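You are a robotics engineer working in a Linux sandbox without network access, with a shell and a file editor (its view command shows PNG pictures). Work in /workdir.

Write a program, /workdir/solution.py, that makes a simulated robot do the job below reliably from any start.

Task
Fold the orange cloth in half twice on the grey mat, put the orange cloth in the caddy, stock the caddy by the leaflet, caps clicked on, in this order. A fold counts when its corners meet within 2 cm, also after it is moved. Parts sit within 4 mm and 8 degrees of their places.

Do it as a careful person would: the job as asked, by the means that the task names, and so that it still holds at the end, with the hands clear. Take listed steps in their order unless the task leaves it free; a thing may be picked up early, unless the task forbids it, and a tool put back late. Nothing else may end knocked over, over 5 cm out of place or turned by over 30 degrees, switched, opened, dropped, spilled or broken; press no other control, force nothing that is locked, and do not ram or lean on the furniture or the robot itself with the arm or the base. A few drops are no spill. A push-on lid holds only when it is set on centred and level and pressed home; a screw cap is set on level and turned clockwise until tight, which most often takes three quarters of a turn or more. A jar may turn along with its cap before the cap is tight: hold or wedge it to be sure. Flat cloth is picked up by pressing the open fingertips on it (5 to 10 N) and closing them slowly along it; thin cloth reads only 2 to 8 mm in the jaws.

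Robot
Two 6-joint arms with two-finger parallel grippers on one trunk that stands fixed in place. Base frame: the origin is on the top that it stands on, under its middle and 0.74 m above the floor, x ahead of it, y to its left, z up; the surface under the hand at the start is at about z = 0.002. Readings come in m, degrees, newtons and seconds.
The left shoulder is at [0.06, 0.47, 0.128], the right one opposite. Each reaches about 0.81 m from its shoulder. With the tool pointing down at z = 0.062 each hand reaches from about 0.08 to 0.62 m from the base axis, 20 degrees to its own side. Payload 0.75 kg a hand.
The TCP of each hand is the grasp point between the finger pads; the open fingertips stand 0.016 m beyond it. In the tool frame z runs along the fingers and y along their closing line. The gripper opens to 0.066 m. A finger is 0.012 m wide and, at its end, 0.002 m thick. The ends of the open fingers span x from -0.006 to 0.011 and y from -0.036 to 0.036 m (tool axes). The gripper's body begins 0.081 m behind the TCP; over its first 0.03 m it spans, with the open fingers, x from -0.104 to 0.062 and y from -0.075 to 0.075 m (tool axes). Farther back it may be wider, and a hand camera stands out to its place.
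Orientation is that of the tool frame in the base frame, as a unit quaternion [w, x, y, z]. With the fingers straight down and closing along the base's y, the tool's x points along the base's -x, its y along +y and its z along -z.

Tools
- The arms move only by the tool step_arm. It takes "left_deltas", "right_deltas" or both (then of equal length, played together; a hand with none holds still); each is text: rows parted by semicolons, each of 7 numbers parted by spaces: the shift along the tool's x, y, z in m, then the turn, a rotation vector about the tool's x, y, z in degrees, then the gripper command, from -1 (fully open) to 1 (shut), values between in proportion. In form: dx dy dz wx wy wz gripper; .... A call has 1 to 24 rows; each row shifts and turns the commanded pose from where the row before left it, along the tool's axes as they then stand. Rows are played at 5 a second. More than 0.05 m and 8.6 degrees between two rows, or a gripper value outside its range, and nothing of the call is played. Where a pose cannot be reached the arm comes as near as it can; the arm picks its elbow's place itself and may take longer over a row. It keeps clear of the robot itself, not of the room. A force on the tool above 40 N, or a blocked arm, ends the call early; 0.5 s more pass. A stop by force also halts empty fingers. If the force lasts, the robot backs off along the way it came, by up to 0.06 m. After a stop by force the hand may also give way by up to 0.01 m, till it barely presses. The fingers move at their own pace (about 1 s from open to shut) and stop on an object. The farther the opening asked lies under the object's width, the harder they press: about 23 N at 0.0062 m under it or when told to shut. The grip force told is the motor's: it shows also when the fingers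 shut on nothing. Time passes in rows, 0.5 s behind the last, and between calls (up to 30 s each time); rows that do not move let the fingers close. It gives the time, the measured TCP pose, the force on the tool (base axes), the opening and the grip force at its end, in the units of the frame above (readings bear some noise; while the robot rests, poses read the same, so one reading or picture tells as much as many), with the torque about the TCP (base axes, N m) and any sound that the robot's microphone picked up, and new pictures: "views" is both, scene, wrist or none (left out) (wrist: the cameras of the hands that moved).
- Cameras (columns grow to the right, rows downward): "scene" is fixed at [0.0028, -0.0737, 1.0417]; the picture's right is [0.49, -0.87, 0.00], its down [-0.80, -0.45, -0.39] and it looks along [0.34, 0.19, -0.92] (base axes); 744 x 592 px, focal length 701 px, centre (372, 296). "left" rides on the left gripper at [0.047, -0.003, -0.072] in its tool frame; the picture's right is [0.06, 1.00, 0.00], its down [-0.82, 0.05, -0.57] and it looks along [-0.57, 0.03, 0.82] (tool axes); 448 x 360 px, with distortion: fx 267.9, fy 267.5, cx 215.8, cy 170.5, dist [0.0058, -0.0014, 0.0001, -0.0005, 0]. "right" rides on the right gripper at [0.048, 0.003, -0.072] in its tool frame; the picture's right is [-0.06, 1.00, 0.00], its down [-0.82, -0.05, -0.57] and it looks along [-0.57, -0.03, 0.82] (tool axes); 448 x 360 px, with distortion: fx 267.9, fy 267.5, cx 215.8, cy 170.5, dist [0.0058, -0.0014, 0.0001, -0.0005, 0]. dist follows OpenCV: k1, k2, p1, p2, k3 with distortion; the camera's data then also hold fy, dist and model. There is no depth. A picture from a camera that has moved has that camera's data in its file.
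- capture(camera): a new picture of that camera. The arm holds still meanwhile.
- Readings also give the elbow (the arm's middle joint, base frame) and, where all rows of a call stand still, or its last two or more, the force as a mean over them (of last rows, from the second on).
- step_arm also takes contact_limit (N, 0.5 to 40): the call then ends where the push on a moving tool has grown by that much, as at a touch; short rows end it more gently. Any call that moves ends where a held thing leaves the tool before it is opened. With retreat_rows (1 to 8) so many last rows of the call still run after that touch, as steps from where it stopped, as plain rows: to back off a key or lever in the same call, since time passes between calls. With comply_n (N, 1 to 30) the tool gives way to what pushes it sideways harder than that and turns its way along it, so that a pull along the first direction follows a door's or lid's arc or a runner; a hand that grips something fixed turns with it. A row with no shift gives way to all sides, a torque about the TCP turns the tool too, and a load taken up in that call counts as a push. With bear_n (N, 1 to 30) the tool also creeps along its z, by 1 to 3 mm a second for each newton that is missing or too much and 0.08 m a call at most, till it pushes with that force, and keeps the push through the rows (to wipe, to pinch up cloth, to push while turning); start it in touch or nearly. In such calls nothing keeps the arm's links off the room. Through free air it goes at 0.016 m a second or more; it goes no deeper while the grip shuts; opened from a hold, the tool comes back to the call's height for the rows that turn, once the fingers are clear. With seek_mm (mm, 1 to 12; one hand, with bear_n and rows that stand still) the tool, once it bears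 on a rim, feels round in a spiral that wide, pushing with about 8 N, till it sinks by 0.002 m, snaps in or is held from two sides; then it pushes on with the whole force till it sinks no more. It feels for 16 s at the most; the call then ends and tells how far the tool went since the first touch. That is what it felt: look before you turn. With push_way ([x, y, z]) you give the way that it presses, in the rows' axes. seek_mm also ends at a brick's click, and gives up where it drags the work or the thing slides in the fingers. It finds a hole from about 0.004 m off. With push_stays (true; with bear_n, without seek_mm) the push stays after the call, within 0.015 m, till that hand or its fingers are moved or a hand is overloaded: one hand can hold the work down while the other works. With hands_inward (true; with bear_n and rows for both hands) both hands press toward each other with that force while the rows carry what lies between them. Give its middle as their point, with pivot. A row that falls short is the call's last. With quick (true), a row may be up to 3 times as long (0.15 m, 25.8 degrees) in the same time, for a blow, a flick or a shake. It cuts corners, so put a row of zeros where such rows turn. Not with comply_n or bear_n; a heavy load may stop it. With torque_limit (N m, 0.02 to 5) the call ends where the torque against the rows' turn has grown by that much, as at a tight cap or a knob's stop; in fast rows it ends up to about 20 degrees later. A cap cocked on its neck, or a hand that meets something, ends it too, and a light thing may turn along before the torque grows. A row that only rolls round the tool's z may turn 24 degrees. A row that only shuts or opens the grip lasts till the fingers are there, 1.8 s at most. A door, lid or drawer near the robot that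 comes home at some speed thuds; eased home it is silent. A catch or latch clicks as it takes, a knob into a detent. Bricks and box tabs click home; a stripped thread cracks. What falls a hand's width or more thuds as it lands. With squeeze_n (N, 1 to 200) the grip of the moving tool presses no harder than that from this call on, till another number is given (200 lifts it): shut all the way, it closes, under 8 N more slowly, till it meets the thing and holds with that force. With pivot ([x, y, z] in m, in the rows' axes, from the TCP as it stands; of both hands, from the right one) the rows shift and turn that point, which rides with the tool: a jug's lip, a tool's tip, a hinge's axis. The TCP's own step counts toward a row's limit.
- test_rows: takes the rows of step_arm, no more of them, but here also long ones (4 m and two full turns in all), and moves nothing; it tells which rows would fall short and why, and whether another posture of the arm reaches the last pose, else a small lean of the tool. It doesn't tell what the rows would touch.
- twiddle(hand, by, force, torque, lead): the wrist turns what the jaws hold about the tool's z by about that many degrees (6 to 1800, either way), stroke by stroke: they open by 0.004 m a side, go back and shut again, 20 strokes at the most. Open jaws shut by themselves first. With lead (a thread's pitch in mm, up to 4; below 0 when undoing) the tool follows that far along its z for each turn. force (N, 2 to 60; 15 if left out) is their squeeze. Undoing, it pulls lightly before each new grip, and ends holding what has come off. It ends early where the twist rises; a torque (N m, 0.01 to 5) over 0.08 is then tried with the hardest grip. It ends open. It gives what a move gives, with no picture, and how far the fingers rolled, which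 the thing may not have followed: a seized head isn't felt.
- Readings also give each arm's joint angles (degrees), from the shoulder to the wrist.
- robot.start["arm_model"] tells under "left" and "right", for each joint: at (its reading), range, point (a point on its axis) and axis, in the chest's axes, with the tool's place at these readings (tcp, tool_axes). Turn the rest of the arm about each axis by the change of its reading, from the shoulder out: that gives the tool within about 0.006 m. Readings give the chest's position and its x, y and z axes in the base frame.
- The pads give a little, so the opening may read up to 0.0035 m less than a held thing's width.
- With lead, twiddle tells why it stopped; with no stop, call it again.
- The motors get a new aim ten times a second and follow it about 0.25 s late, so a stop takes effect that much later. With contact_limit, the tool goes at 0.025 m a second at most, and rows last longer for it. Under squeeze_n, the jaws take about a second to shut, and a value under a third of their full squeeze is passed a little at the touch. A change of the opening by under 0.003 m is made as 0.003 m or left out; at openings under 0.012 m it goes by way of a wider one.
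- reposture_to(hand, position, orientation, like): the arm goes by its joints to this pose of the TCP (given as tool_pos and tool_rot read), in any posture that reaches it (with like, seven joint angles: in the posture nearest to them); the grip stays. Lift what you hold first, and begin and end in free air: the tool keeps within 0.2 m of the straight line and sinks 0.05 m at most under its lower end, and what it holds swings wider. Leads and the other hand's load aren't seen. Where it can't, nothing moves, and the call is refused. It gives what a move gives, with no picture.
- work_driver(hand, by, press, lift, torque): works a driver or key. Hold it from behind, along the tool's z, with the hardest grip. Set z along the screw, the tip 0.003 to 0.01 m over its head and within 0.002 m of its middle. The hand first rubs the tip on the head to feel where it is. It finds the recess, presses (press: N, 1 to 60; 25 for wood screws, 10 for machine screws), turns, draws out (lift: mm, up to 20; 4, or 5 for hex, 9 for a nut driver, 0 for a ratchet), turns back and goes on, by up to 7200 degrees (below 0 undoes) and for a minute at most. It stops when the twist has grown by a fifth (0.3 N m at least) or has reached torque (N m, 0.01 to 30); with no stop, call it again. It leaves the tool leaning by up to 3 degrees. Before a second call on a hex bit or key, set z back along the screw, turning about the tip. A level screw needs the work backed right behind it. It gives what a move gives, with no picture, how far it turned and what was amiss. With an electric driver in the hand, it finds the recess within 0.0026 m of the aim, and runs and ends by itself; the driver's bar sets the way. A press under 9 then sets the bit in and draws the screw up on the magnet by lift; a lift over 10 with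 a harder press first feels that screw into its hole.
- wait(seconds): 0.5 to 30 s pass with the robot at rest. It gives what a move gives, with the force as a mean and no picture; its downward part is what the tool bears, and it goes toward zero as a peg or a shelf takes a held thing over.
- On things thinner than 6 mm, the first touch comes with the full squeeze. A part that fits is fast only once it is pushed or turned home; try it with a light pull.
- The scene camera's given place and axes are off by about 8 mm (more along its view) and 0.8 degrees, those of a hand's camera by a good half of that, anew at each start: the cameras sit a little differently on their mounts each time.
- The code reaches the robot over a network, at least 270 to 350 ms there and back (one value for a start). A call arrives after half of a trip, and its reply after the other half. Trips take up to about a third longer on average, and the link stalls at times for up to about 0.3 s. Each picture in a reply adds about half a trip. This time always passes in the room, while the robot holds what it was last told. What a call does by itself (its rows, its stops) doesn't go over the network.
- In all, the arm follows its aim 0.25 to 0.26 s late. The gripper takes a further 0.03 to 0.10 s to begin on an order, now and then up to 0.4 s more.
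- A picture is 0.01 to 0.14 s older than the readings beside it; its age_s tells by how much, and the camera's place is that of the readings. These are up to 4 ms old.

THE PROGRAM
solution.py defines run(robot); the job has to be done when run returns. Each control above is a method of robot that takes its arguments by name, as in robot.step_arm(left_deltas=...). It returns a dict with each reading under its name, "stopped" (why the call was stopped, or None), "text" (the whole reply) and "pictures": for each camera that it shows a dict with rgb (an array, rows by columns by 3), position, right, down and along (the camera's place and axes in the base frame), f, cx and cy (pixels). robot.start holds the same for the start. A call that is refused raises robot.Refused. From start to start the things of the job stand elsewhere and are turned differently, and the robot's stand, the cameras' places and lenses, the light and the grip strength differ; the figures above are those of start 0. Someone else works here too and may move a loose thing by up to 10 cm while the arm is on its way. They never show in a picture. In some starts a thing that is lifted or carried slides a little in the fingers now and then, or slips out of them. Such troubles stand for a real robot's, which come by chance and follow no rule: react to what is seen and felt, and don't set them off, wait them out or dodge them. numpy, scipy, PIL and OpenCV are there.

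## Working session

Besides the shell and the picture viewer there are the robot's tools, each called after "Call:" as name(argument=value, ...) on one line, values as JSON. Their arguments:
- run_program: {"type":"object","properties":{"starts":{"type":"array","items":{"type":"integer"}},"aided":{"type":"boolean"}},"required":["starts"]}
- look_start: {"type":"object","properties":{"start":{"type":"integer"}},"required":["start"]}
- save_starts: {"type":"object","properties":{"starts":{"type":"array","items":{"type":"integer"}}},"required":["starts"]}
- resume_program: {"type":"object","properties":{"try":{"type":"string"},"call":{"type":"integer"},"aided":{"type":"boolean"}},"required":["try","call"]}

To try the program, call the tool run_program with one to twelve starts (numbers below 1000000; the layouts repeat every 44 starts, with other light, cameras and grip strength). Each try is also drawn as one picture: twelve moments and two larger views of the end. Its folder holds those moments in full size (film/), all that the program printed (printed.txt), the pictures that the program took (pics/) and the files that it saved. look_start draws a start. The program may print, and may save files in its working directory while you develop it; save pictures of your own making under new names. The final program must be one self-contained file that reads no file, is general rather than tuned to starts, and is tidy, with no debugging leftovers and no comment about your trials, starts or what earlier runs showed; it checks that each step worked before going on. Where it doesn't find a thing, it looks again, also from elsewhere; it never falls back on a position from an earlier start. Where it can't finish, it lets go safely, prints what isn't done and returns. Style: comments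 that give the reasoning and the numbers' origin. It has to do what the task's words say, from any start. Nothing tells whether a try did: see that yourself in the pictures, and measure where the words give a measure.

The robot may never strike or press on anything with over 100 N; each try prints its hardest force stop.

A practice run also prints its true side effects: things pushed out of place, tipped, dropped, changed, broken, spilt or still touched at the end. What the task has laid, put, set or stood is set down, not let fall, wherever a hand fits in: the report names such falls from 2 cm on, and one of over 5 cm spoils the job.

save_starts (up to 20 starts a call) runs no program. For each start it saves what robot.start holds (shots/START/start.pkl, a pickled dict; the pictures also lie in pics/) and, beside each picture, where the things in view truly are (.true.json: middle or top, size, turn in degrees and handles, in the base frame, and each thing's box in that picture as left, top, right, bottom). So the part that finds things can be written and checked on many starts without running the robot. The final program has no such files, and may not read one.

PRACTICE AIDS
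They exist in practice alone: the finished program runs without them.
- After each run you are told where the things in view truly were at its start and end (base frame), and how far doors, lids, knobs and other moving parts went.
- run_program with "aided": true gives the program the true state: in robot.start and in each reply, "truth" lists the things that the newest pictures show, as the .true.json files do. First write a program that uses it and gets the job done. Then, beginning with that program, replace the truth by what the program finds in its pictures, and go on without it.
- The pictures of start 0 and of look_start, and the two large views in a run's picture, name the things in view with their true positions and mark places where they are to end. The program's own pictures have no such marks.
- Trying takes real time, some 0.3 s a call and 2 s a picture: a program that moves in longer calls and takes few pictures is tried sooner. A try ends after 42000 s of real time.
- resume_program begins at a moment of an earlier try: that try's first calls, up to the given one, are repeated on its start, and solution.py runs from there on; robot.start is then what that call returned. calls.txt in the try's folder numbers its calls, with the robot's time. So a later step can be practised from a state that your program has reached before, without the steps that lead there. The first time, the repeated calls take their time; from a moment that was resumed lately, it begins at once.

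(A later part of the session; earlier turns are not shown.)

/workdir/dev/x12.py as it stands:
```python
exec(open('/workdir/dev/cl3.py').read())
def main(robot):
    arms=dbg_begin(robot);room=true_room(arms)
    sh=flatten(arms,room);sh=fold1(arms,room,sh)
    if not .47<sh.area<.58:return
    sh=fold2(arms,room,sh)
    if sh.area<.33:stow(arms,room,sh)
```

View /workdir/dev/v/a.png

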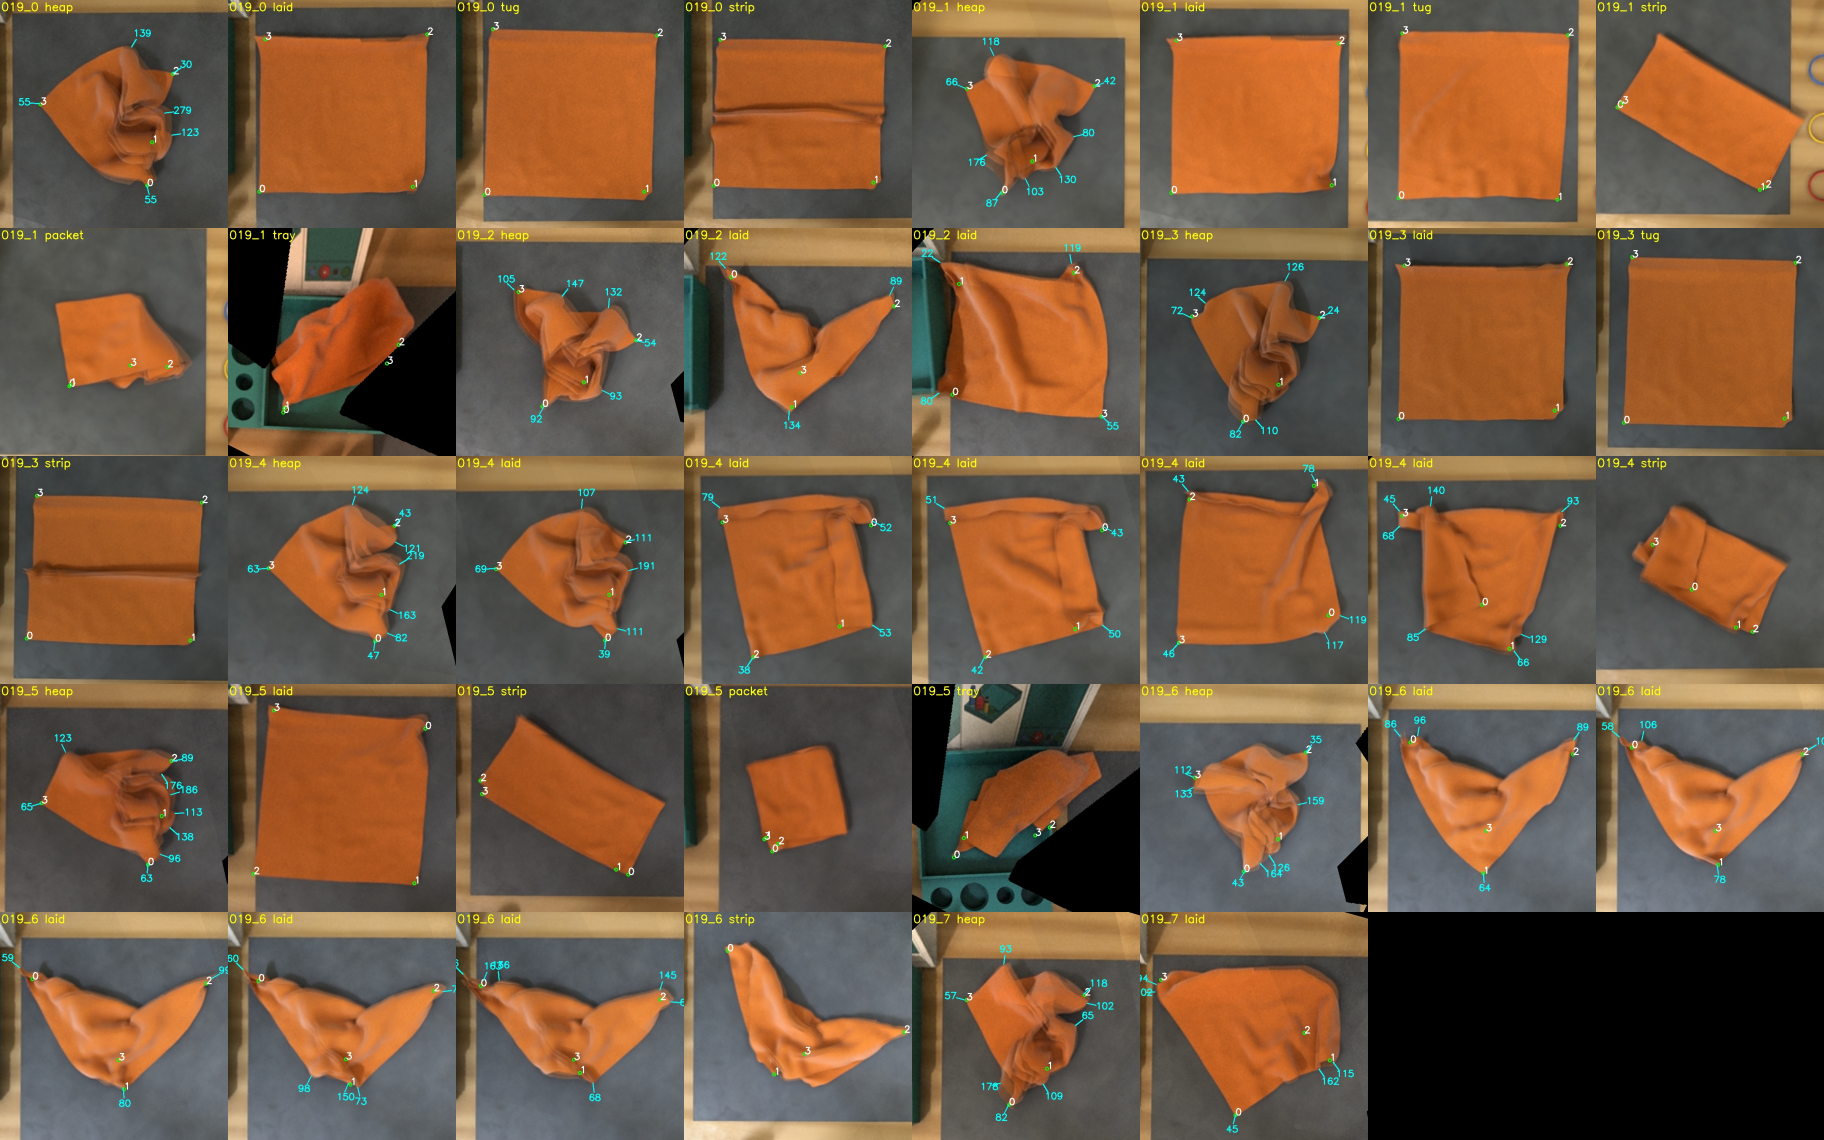

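```bash
cd /workdir; ls; wc -l src/*.py dev/cl3.py dev/x12.py; cat src/a_kin.py src/c_arm.py
```

```text
dev
pics
runs
shots
solution.py
src
start0
  171 src/a_kin.py
  453 src/b_view.py
  181 src/c_arm.py
  149 src/d_room.py
  169 src/e_find.py
   87 src/f_sheet.py
   97 src/g_cloth.py
  111 dev/cl3.py
    7 dev/x12.py
 1425 total
"""Fold a cloth twice, lay it in the caddy and stock the caddy as its leaflet shows.

Lengths are in m and angles in degrees. Poses are (position, rotation matrix) in the base frame.
"""
import itertools

import cv2
import numpy as np
from scipy import ndimage
from scipy.optimize import least_squares
from scipy.spatial.transform import Rotation


class Trouble(Exception):
    """A step that cannot be finished."""


# ---------------------------------------------------------------------------------------------
# Geometry and kinematics
# ---------------------------------------------------------------------------------------------

UP = np.array([0.0, 0.0, 1.0])
FINGERS_DOWN = np.diag([-1.0, 1.0, -1.0])

# The chain of robot.start["arm_model"] with all joints at zero: a turning base, shoulder, elbow
# and a wrist whose three axes meet in one point.
SHOULDER = {"left": np.array([0.06, 0.47, 0.128]), "right": np.array([0.06, -0.47, 0.128])}
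UPPER_ARM = np.array([0.0595, 0.0, 0.3])
FOREARM = 0.3
WRIST_TO_TCP = 0.2
JOINT_RANGE = np.array([[-175, 175], [-104, 70], [2, 178], [-175, 175], [-105, 126], [-175, 175]])

# The gripper. The middle of the fingertips' end lies 0.016 beyond the TCP and, as they span x
# from -0.006 to 0.011, a little to the camera's side.
FULL_OPENING = 0.066
TIP = np.array([0.0023, 0.0, 0.016])
CAMERA_AT = np.array([0.047, 0.0, -0.072])
CAMERA_LOOKS = np.array([-0.573, 0.0, 0.819])


def rot_y(angle):
    c, s = np.cos(np.radians(angle)), np.sin(np.radians(angle))
    return np.array([[c, 0, s], [0, 1, 0], [-s, 0, c]])


def rot_z(angle):
    c, s = np.cos(np.radians(angle)), np.sin(np.radians(angle))
    return np.array([[c, -s, 0], [s, c, 0], [0, 0, 1]])


def rot(vector):
    """The matrix of a rotation vector."""
    return cv2.Rodrigues(np.radians(np.asarray(vector, float)))[0]


def rotvec(matrix):
    return Rotation.from_matrix(matrix).as_rotvec(degrees=True)


def norm(v):
    return np.linalg.norm(v, axis=-1)


def unit(v):
    return v / (norm(v)[..., None] + 1e-12)


def heading(v):
    return np.degrees(np.arctan2(v[1], v[0]))


def toward(angle):
    """The level unit vector with this heading."""
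    return rot_z(angle)[:, 0]


def wrap(angle, period=360):
    return (angle + period / 2) % period - period / 2


def at_height(p, z):
    return np.array([p[0], p[1], z])


def tool_rot(yaw, lean=0.0, bank=0.0):
    """Fingers down with the camera looking along yaw; lean swings the tips forward along yaw.

    The closing line stays level, so that both fingertips meet a flat top together, unless bank
    swings the tips to the left.
    """
    return rot_z(yaw) @ rot([bank, 0, 0]) @ rot_y(-lean) @ FINGERS_DOWN


def forward(side, q):
    """TCP position and rotation at joint angles q, with each joint's point and axis."""
    base = rot_z(q[0])
    upper = base @ rot_y(q[1])
    fore = upper @ rot_y(q[2])
    rolled = fore @ rot_z(q[3])
    bent = rolled @ rot_y(q[4])
    tool = bent @ rot_z(q[5])
    elbow = SHOULDER[side] + upper @ UPPER_ARM
    wrist = elbow + fore[:, 2] * FOREARM
    points = np.array([SHOULDER[side], SHOULDER[side], elbow, wrist, wrist, wrist])
    axes = np.array([UP, base[:, 1], upper[:, 1], fore[:, 2], rolled[:, 1], bent[:, 2]])
    return wrist + tool[:, 2] * WRIST_TO_TCP, tool, points, axes


def inverse(side, p, R):
    """Joint angles for a TCP pose, elbow up and wrist bent down. Out of reach: arm straight."""
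    wrist = p - R[:, 2] * WRIST_TO_TCP - SHOULDER[side]
    upper = norm(UPPER_ARM)
    offset = np.degrees(np.arctan2(UPPER_ARM[0], UPPER_ARM[2]))
    cos_bend = (wrist @ wrist - upper ** 2 - FOREARM ** 2) / (2 * upper * FOREARM)
    bend = np.arccos(np.clip(cos_bend, -1, 1))
    slant = np.arctan2(norm(wrist[:2]), wrist[2])
    slant -= np.arctan2(FOREARM * np.sin(bend), upper + FOREARM * np.cos(bend))
    q = [heading(wrist), np.degrees(slant) - offset, np.degrees(bend) + offset]
    M = (rot_z(q[0]) @ rot_y(q[1] + q[2])).T @ R
    return np.array(q + [heading(M[:, 2]), np.degrees(np.arccos(np.clip(M[2, 2], -1, 1))),
                         heading([-M[2, 0], M[2, 1]])])


def reachable(side, p, R, margin=6):
    """The margin covers the joints' zero errors. A nearly straight elbow or wrist is shunned,
    since there small steps of the tool ask for large turns of the joints."""
    q = inverse(side, p, R)
    inside = np.all(q > JOINT_RANGE[:, 0] + margin) and np.all(q < JOINT_RANGE[:, 1] - margin)
    return bool(inside and q[2] > 28 + margin and q[4] > 15 and abs(q[3]) < 100)


def jacobian(side, q):
    """TCP shift (m) and turn (rad) for one radian of each joint."""
    p, _, points, axes = forward(side, q)
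    return np.hstack([np.cross(axes, p - points), axes]).T


def gravity_torque(side, q):
    """The joints' load from rough link masses; only its run with the posture matters."""
    _, R, points, axes = forward(side, q)
    elbow, wrist = points[2], points[3]
    links = [(2, 0.8, (SHOULDER[side] + elbow) / 2), (3, 0.6, (elbow + wrist) / 2),
             (5, 0.5, wrist + R[:, 2] * 0.07), (6, 0.1, wrist + R @ [-0.06, 0, 0.1])]
    torque = np.zeros(6)
    for joints, mass, centre in links:
        arm = centre - points[:joints]
        torque[:joints] += 9.81 * mass * (arm[:, 0] * axes[:joints, 1] - arm[:, 1] * axes[:joints, 0])
    return torque


def between(side, start, end, fractions):
    """Poses on the straight way. The tool rolls the way round that its last joint allows."""
    (p0, R0), (p1, R1) = start, end
    swing, roll = swing_and_roll(side, start, end)
    return [(p0 + (p1 - p0) * t, rot(swing * t) @ R0 @ rot_z(roll * t)) for t in fractions]


def swing_and_roll(side, start, end):
    R0, R1 = start[1], end[1]
    axis = np.cross(R0[:, 2], R1[:, 2])
    swing = unit(axis) * np.degrees(np.arctan2(norm(axis), R0[:, 2] @ R1[:, 2]))
    roll = heading(((rot(swing) @ R0).T @ R1)[:, 0])
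    by_joint = inverse(side, *end)[5] - inverse(side, *start)[5]
    return swing, roll + 360 * np.round((by_joint - roll) / 360)


def looking_at(target, yaw, lean, height):
    """The TCP pose at this height whose camera has the target in the middle of its picture."""
    R = tool_rot(yaw, lean)
    ray, offset = R @ CAMERA_LOOKS, R @ CAMERA_AT
    return target - ray * (height + offset[2] - target[2]) / -ray[2] - offset, R
# ---------------------------------------------------------------------------------------------
# Moving the arms
# ---------------------------------------------------------------------------------------------

ROWS_PER_CALL = 24
ROW_TURN = 6.0      # of the 8.6 degrees that a row may turn; the rest is room for the trailing
TRAVEL = 0.03       # m a row (0.15 m/s) in free air
SAFE_Z = 0.19       # the fingertips then clear the tallest part, 0.118, with a cap in them


def trailing(side, joints, way):
    """How far each joint's command lies ahead of its reading; way (-1 to 1) is how it last turned.

    Measured in free air: the friction has a fixed part and one that grows with the load, and the
    shoulder also droops under the load.
    """
    load = gravity_torque(side, joints)
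    friction = np.array([0.12, 0.15, 0.1, 0.12, 0.12, 0.12]) + np.array([0, 0.1, 0.07, 0, 0, 0]) * np.abs(load)
    return way * friction - np.array([0, 0.17, 0, 0, 0, 0]) * load


class Arms:
    """Both arms, addressed in true poses.

    Rows are steps from the last command, which is never told. It is taken to lie ahead of the
    joint readings by the trailing, so each move also makes up for what the one before fell short.
    """

    def __init__(self, robot, world):
        self.robot, self.world, self.reply = robot, world, robot.start
        self.way = {side: np.zeros(6) for side in SHOULDER}
        self.jaws = {side: self.opening(side) for side in SHOULDER}

    def joints(self, side):
        return inverse(side, *read_pose(self.reply, side))

    def pose(self, side):
        return self.world.tool_pose(side, self.joints(side))

    def tip(self, side):
        p, R = self.pose(side)
        return p + R @ TIP

    def opening(self, side):
        return self.reply[side + "_opening"]

    def play(self, tracks, look=False, **options):
        """Run equally long tracks of (joint readings, opening), one per hand, as rows."""
        count = len(next(iter(tracks.values())))
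        for first in range(0, count, ROWS_PER_CALL):
            rows = {side + "_deltas": self.rows(side, track[first:first + ROWS_PER_CALL])
                    for side, track in tracks.items()}
            last = first + ROWS_PER_CALL >= count
            self.reply = self.robot.step_arm(**rows, views="wrist" if look and last else "none", **options)
            dbg_move(self, {s: t[first:first + ROWS_PER_CALL] for s, t in tracks.items()}, options)  #DBG
            if self.reply["stopped"] or "out of reach" in self.reply["text"]:
                return False
        return True

    def rows(self, side, track):
        before, lines = self.joints(side), []
        p0, R0 = forward(side, before + trailing(side, before, self.way[side]))[:2]
        for joints, self.jaws[side] in track:
            # A joint that is asked for a tenth of a degree or more counts as turning that way.
            self.way[side] = np.clip(self.way[side] + 20 * (joints - before), -1, 1)
            p, R = forward(side, joints + trailing(side, joints, self.way[side]))[:2]
            grip = np.clip(1 - 2 * self.jaws[side] / FULL_OPENING, -1, 1)
            lines.append(" ".join(f"{v:.6f}" for v in (*R0.T @ (p - p0), *rotvec(R0.T @ R), grip)))
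            before, p0, R0 = joints, p, R
        return "; ".join(lines)

    def track(self, routes, step):
        """Tracks along routes of poses; the hands pass their n-th poses at the same time."""
        tracks = {side: [] for side in routes}
        here = {side: self.pose(side) for side in routes}
        for leg in zip(*routes.values()):
            count = 1
            for side, end in zip(routes, leg):
                swing, roll = swing_and_roll(side, here[side], end)
                count = max(count, norm(end[0] - here[side][0]) / step, np.hypot(norm(swing), roll) / ROW_TURN)
            count = int(np.ceil(count))
            for side, end in zip(routes, leg):
                poses = between(side, here[side], end, np.arange(1, count + 1) / count)
                tracks[side] += [(self.world.joints_for(side, pose), self.jaws[side]) for pose in poses]
                here[side] = end
        return tracks

    def move_all(self, routes, step=TRAVEL, rest=0, look=False, **options):
        tracks = self.track(routes, step)
        # A picture is up to 0.14 s older than its readings, so the hand rests a row before it.
        rest = max(rest, int(look))
        return self.play({side: t + t[-1:] * rest for side, t in tracks.items()}, look, **options)

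    def move(self, side, *route, **options):
        return self.move_all({side: route}, **options)

    def set_jaws(self, openings, rows=1, look=False, **options):
        tracks = {side: [(self.joints(side), o)
                         for o in np.linspace(self.jaws[side], opening, rows + 1)[1:]]
                  for side, opening in openings.items()}
        return self.play(tracks, look, **options)

    def settle(self, poses, within=0.001, tries=3):
        """Move again till the fingertips lie this close to where the poses put them."""
        for _ in range(tries):
            off = {side: [pose] for side, pose in poses.items()
                   if norm(self.tip(side) - pose[0] - pose[1] @ TIP) > within}
            if off:
                self.move_all(off, rest=1)

    def view(self, side):
        """The hand's picture at the end of the last move, or a new one."""
        if side not in self.reply.get("pictures", {}):
            self.reply = {**self.reply, "pictures": self.robot.capture(camera=side)["pictures"]}
        return View(self.reply, side, self.world)

    def look(self, poses):
        self.move_all({side: [pose] for side, pose in poses.items()}, look=True)
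        return [self.view(side) for side in poses]


# ---------------------------------------------------------------------------------------------
# The first look round
# ---------------------------------------------------------------------------------------------

def survey_pose(x, y, yaw):
    return np.array([x, y, 0.27]), tool_rot(yaw, -12)


# Places over the table from which the cameras cover all that the hands can reach. The fingers hide
# the lower corners of a picture, so the views overlap and turn.
SURVEY = [{"left": survey_pose(*left), "right": survey_pose(*right)} for left, right in (
    ((0.33, 0.42, 0), (0.27, -0.16, 10)), ((0.30, 0.24, 0), (0.25, -0.30, 40)),
    ((0.33, 0.20, -50), (0.36, -0.34, 90)), ((0.27, 0.32, -110), (0.20, -0.22, -10)),
    ((0.30, 0.42, -150), (0.40, -0.26, 130)), ((0.42, 0.36, -120), (0.30, -0.22, 60)))]
PARKED = {"left": (np.array([0.30, 0.36, 0.27]), tool_rot(-20)),
          "right": (np.array([0.28, -0.44, 0.27]), tool_rot(20))}


def check_poses(side, target, turns, leans, height):
    """Reachable poses that look at the target from several sides."""
    outward = heading(target - SHOULDER[side])
    poses = [looking_at(target, outward + turn, lean, height) for turn, lean in zip(turns, leans)]
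    return [pose for pose in poses if reachable(side, *pose) and pose[0][0] < 0.45]


def survey(arms):
    """Find the mat and the caddy, and calibrate both arms on them. Gives the views."""
    world = arms.world
    arms.set_jaws({side: FULL_OPENING for side in SHOULDER})
    views = [view for poses in SURVEY for view in arms.look(poses)]
    for side in SHOULDER:
        own = [view for view in views if view.side == side]
        world.mounts[side] = (np.mean([v.given_mount[0] for v in own], 0),
                              Rotation.from_matrix([v.given_mount[1] for v in own]).mean().as_matrix())
        world.learn_cast(own)
    world.adjust(views, ("fingers",), WIDE)

    mat = find_rectangle(views, View.grey, MAT_HALF, MAT_TOP)
    if mat is None:
        raise Trouble("the mat was not found")
    world.put("mat", *mat)
    if not find_caddy(world, [view for view in views if view.side == "left"], ("mat",)):
        raise Trouble("the caddy was not found")
    world.adjust(views, ("mat", "caddy"), WIDE, keep=False)

    # Lower and leaning postures, like those of the work, pin the joints' zeros down.
    middle = world.pose("mat")[0]
    for offset, turns, leans in (((0.12, 0.1), (-25, 25), (25, 10)), ((-0.1, 0.1), (-70, 0, 70), (0, 20, 0)),
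                                 ((0.1, -0.1), (-40, 40), (-15, 15))):
        for pose in check_poses("right", middle + [*offset, 0], turns, leans, 0.16):
            views += arms.look({"right": pose})
    arms.move("right", PARKED["right"])
    for target, turns, leans in ((world.point("caddy", SOCKETS.mean(0)), (-100, -35, 35, 100), (0, -15, 0, 0)),
                                 (middle + [-0.05, 0.13, 0], (-20, 15), (15, 30)),
                                 (middle + [0.08, 0.08, 0], (0,), (35,))):
        for pose in check_poses("left", target, turns, leans, 0.18):
            views += arms.look({"left": pose})
    arms.move("left", PARKED["left"])
    world.adjust(views, ("mat", "caddy"), WIDE)
    return views
```

```bash
cd /workdir; cat src/d_room.py src/g_cloth.py
```

```text
# ---------------------------------------------------------------------------------------------
# Keeping clear of things
# ---------------------------------------------------------------------------------------------


def box_points(low, high, spacing=0.014):
    ticks = [np.linspace(a, b, 2 + int((b - a) / spacing)) for a, b in zip(low, high)]
    grid = np.stack(np.meshgrid(*ticks), -1).reshape(-1, 3)
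    return grid[((grid == low) | (grid == high)).any(1)]


def box_distance(points, low, high):
    beyond = np.maximum(low - points, points - high)
    return norm(np.maximum(beyond, 0)) + np.minimum(beyond.max(-1), 0)


def post_distance(points, foot, radius, height):
    """Distance from an upright cylinder."""
    out, up = norm(points[..., :2] - foot[:2]) - radius, points[..., 2] - foot[2] - height
    return np.hypot(np.maximum(out, 0), np.maximum(up, 0)) + np.minimum(np.maximum(out, up), 0)


# Pictures show the gripper's body as a cross within its stated box: the fingers' rail, a housing
# on a stalk, the camera opposite it, and the wrist behind them (tool frame).
HAND_BOXES = np.array([[[-0.035, -0.075, -0.125], [0.035, 0.075, -0.081]],
                       [[-0.106, -0.027, -0.145], [-0.035, 0.027, -0.081]],
                       [[0.035, -0.013, -0.1], [0.064, 0.013, -0.065]],
                       [[-0.038, -0.038, -0.24], [0.038, 0.038, -0.125]]])
BODY_POINTS = np.vstack([box_points(*box) for box in HAND_BOXES])
FOREARM_RADIUS = 0.045


def finger_points(opening):
    """Points round both fingers, which widen from their ends as finger_lines() tells."""
    back = np.linspace(0, 0.09, 16)[:, None, None]
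    across, out = np.linspace(0, 1, 5)[:, None], np.linspace(0, 1, 3)
    x = (0.0074 + 0.18 * back) * across + np.maximum(-0.0028 - 0.363 * back, -0.033) * (1 - across)
    y = opening / 2 + np.minimum(0.002 + 0.511 * back, 0.042) * out
    finger = np.stack(np.broadcast_arrays(x, y, TIP[2] - back), -1).reshape(-1, 3)
    return np.vstack([finger, finger * [1, -1, 1]])


def forearm_points(side, pose):
    elbow, wrist = forward(side, inverse(side, *pose))[2][2:4]
    return np.linspace(elbow, wrist, 9)


def hands_gap(poses):
    """The room between the two hands and their forearms."""
    gaps = []
    for side, other in itertools.permutations(poses):
        (p, R), (q, S) = poses[side], poses[other]
        for points, radius in ((p + BODY_POINTS[::2] @ R.T, 0), (forearm_points(side, (p, R)), FOREARM_RADIUS)):
            gaps += [box_distance((points - q) @ S, *box).min() - radius for box in HAND_BOXES]
    left, right = (forearm_points(side, poses[side]) for side in SHOULDER)
    return min(*gaps, norm(left[:, None] - right).min() - 2 * FOREARM_RADIUS)


class Room:
    """What stands on the table."""

    def __init__(self, world):
        self.world, self.feet = world, {}

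    def on_table(self, p):
        """Whether a part can stand here: beside the caddy, short of the leaflet, within reach."""
        return (box_distance(self.world.own("caddy", p), BLOCK[0], TRAY[1]) > 0.003
                and -0.08 < p[0] < self.world.pose("mat")[0][0] + 0.21
                and 0.09 < norm((p - SHOULDER["left"])[:2]) < 0.68)

    def distance(self, points, skip=()):
        # The leaflet leans back by 36 degrees from about the mat's far edge, on the caddy's side.
        mat = self.world.pose("mat")[0]
        leaflet = np.maximum((mat[0] + 0.168 - points[:, 0]) * 0.81 + points[:, 2] * 0.59,
                             mat[1] + 0.21 - points[:, 1])
        found = [leaflet, mat[0] + 0.36 - points[:, 0], post_distance(points, np.zeros(3), 0.045, 1)]
        found += [post_distance(points, shoulder, 0.075, 0.06) for shoulder in SHOULDER.values()]
        own = self.world.own("caddy", points)
        inside_tray = (TRAY_HALF - np.abs(own - TRAY_MIDDLE)[:, :2]).min(1)
        found += [box_distance(own, *BLOCK), np.maximum(box_distance(own, *TRAY), inside_tray)]
        for name, foot in self.feet.items():
            if name not in skip:
                found += [post_distance(points, foot, *post) for post in PARTS[name].posts]
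        return np.min(found, 0)

    def clearance(self, pose, opening, skip=()):
        """The least room round the hand. The table counts only for what is not a finger."""
        p, R = pose
        body, fingers = p + BODY_POINTS @ R.T, p + finger_points(opening) @ R.T
        return min(body[:, 2].min(), self.distance(np.vstack([body, fingers]), skip).min())


def tip_pose(tip, angles):
    """The TCP pose that has the fingertips' end at this place; angles as tool_rot() takes them."""
    R = tool_rot(*angles)
    return tip - R @ TIP, R


def strain(side, pose):
    """A cost, in the measure of degrees of tilt, that grows as the elbow straightens."""
    return 3 * max(0, 62 - inverse(side, *pose)[2]) if reachable(side, *pose) else np.inf


def stances(room, side, choices, opening, rises=(0,), skip=(), most=30):
    """The usable ones among (cost, fingertip place, angles), best first, also when so much higher."""
    rated = [(cost + np.hypot(*angles[1:]) + max(strain(side, tip_pose(tip + UP * h, angles)) for h in rises),
              tip, angles) for cost, tip, angles in choices]
    usable = []
    for cost, tip, angles in sorted(rated, key=lambda choice: choice[0]):
        if cost == np.inf or len(usable) == most:
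            break
        clear = min(room.clearance(tip_pose(tip + UP * h, angles), opening, skip) for h in rises)
        if clear > 0.008:
            usable.append((cost + 3000 * max(0, 0.022 - clear), tip, angles))
    return sorted(usable, key=lambda choice: choice[0])


def best_stance(room, choices, opening, rises=(0,)):
    """For one hand or two that leave each other room: {side: (fingertip place, angles)}, or None."""
    each = [stances(room, side, options, opening, rises, most=60) for side, options in choices.items()]
    for together in sorted(itertools.product(*each), key=lambda pair: sum(choice[0] for choice in pair)):
        stance = {side: choice[1:] for side, choice in zip(choices, together)}
        if len(stance) == 1 or hands_gap({side: tip_pose(*stance[side]) for side in stance}) > 0.02:
            return stance
    return None


def aloft(side, pose):
    """The pose lifted to the safe height, and drawn toward the shoulder if that overstretches the arm."""
    p, R = at_height(pose[0], max(pose[0][2], SAFE_Z)), pose[1]
    while inverse(side, p, R)[2] < 42:
        p = p + 0.005 * unit(at_height(SHOULDER[side] - p, 0))
    return p, R


def travel(arms, goals, look=False):
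    """Up to the safe height, across and down. A hand that would be in the way is parked first."""
    def routes(ends):
        return {side: [aloft(side, arms.pose(side)), aloft(side, end), end] for side, end in ends.items()}

    def roomy(ends):
        ways = {side: [arms.pose(side)] * 9 for side in SHOULDER}
        ways.update({side: between(side, *route[:2], np.linspace(0.2, 1, 8)) + route[2:]
                     for side, route in routes(ends).items()})
        return all(hands_gap(dict(zip(ways, poses))) > 0.015 for poses in zip(*ways.values()))

    if not roomy(goals):
        arms.move_all(routes(PARKED))
    return arms.move_all(routes(goals), look=look)
# ---------------------------------------------------------------------------------------------
# Handling the cloth
# ---------------------------------------------------------------------------------------------

PINCH = 0.032       # a narrower pinch raises too low a pleat to hold
WEDGE = 0.062
MARGIN = 0.010
LEANS = range(-30, 46, 5)
BANKS = (0, -15, 15, -30, 30, -45, 45)


def raised(stance, z):
    """Poses with the lowest corner of the fingertips, which are 0.01 wide, at this height."""
    return {side: tip_pose(at_height(tip, z + 0.005 * abs(np.sin(np.radians(angles[1])))), angles)
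            for side, (tip, angles) in stance.items()}


def one_step(poses):
    return {side: [pose] for side, pose in poses.items()}


def shifted(arms, side, shift):
    p, R = arms.pose(side)
    return p + shift, R


def rise(arms, sides, height=0.05):
    return arms.move_all({side: [shifted(arms, side, UP * 0.02), shifted(arms, side, UP * height)]
                          for side in sides}, step=0.012)


def bear(arms, side, opening, rows, force=5, **options):
    """Press straight down with the 5 N that take hold of cloth."""
    return arms.play({side: [(arms.joints(side), opening)] * rows}, bear_n=force,
                     push_way=(-arms.pose(side)[1][2]).round(4).tolist(), **options)


def come_down(arms, stance, opening, top=CLOTH_Z):
    """Bring the fingertips to just over the cloth; the arms are too stiff to go further unfelt."""
    arms.jaws.update(dict.fromkeys(stance, opening))
    travel(arms, raised(stance, top + 0.05), look=True)
    arms.move_all(one_step(raised(stance, top + 0.012)), step=0.01, rest=1)
    arms.settle(raised(stance, top + 0.008), 0.0015)
    arms.move_all(one_step(raised(stance, top + 0.004)), rest=1)


def holds_cloth(arms, side):
    return arms.opening(side) > 0.0014


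def corner_choices(corner, along, across):
    """Pinches at a corner with the pleat along one edge, so that it sends no wave into the cloth."""
    tip = corner + toward(along) * 0.009 + toward(across) * (PINCH / 2 + 0.004)
    return [(2 * abs(off), tip, (along + flip + off, lean, 0))
            for flip in (0, 180) for off in range(-48, 49, 8) for lean in LEANS]


def edge_choices(edge, inward):
    """Pinches whose pleat runs inward from an edge."""
    return [(3 * abs(off), edge + toward(inward) * 0.01, (inward + flip + off, lean, 0))
            for flip in (0, 180) for off in (0, -6, 6, -12, 12) for lean in LEANS]


def margin_choices(edge, inward, inset):
    """The same with the fingertips leaning so that only their outer corners touch, at this inset."""
    return [(0, edge + toward(inward) * (inset + 0.005 * np.cos(np.radians(lean))), (inward + flip, sign * lean, 0))
            for flip, sign in ((0, 1), (180, -1)) for lean in LEANS if lean >= 10]


def carried(room, before, tips, turns):
    """A stance at new places, with the hands turned along with the cloth and tilted as need be."""
    choices = {side: [(abs(off) + np.hypot(lean - angles[1], bank - angles[2]) / 2, tips[side],
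                       (angles[0] + turns[side] + off, lean, bank))
                      for off in (0, -12, 12, -24, 24) for lean in LEANS for bank in BANKS]
               for side, angles in before.items()}
    return best_stance(room, choices, 0)


def glide(length, drag):
    """Stops (way still to go, height) that brush a hanging cloth's hem on the mat and lay it down.

    The hands go further than they sink, by drag, which sweeps the hem back and pulls it straight.
    """
    return [(length + drag, length + 0.02), (length - 0.025, length - 0.03), (0.012, 0.03), (0, 0.014)]


def plan_laying(room, stance, ends, turns, way, stops):
    """Stances that lift the cloth straight up and then go along way to the ends, or None."""
    legs = [({side: at_height(tip, stops[0][1]) for side, (tip, _) in stance.items()}, dict.fromkeys(stance, 0))]
    legs += [({side: at_height(end - toward(way) * back, z) for side, end in ends.items()}, turns) for back, z in stops]
    plan = [stance]
    for tips, turned in legs:
        before = {side: (stance[side][1][0], *plan[-1][side][1][1:]) for side in stance}
        plan.append(carried(room, before, tips, turned))
        if plan[-1] is None:
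            return None
    return plan[1:]
```

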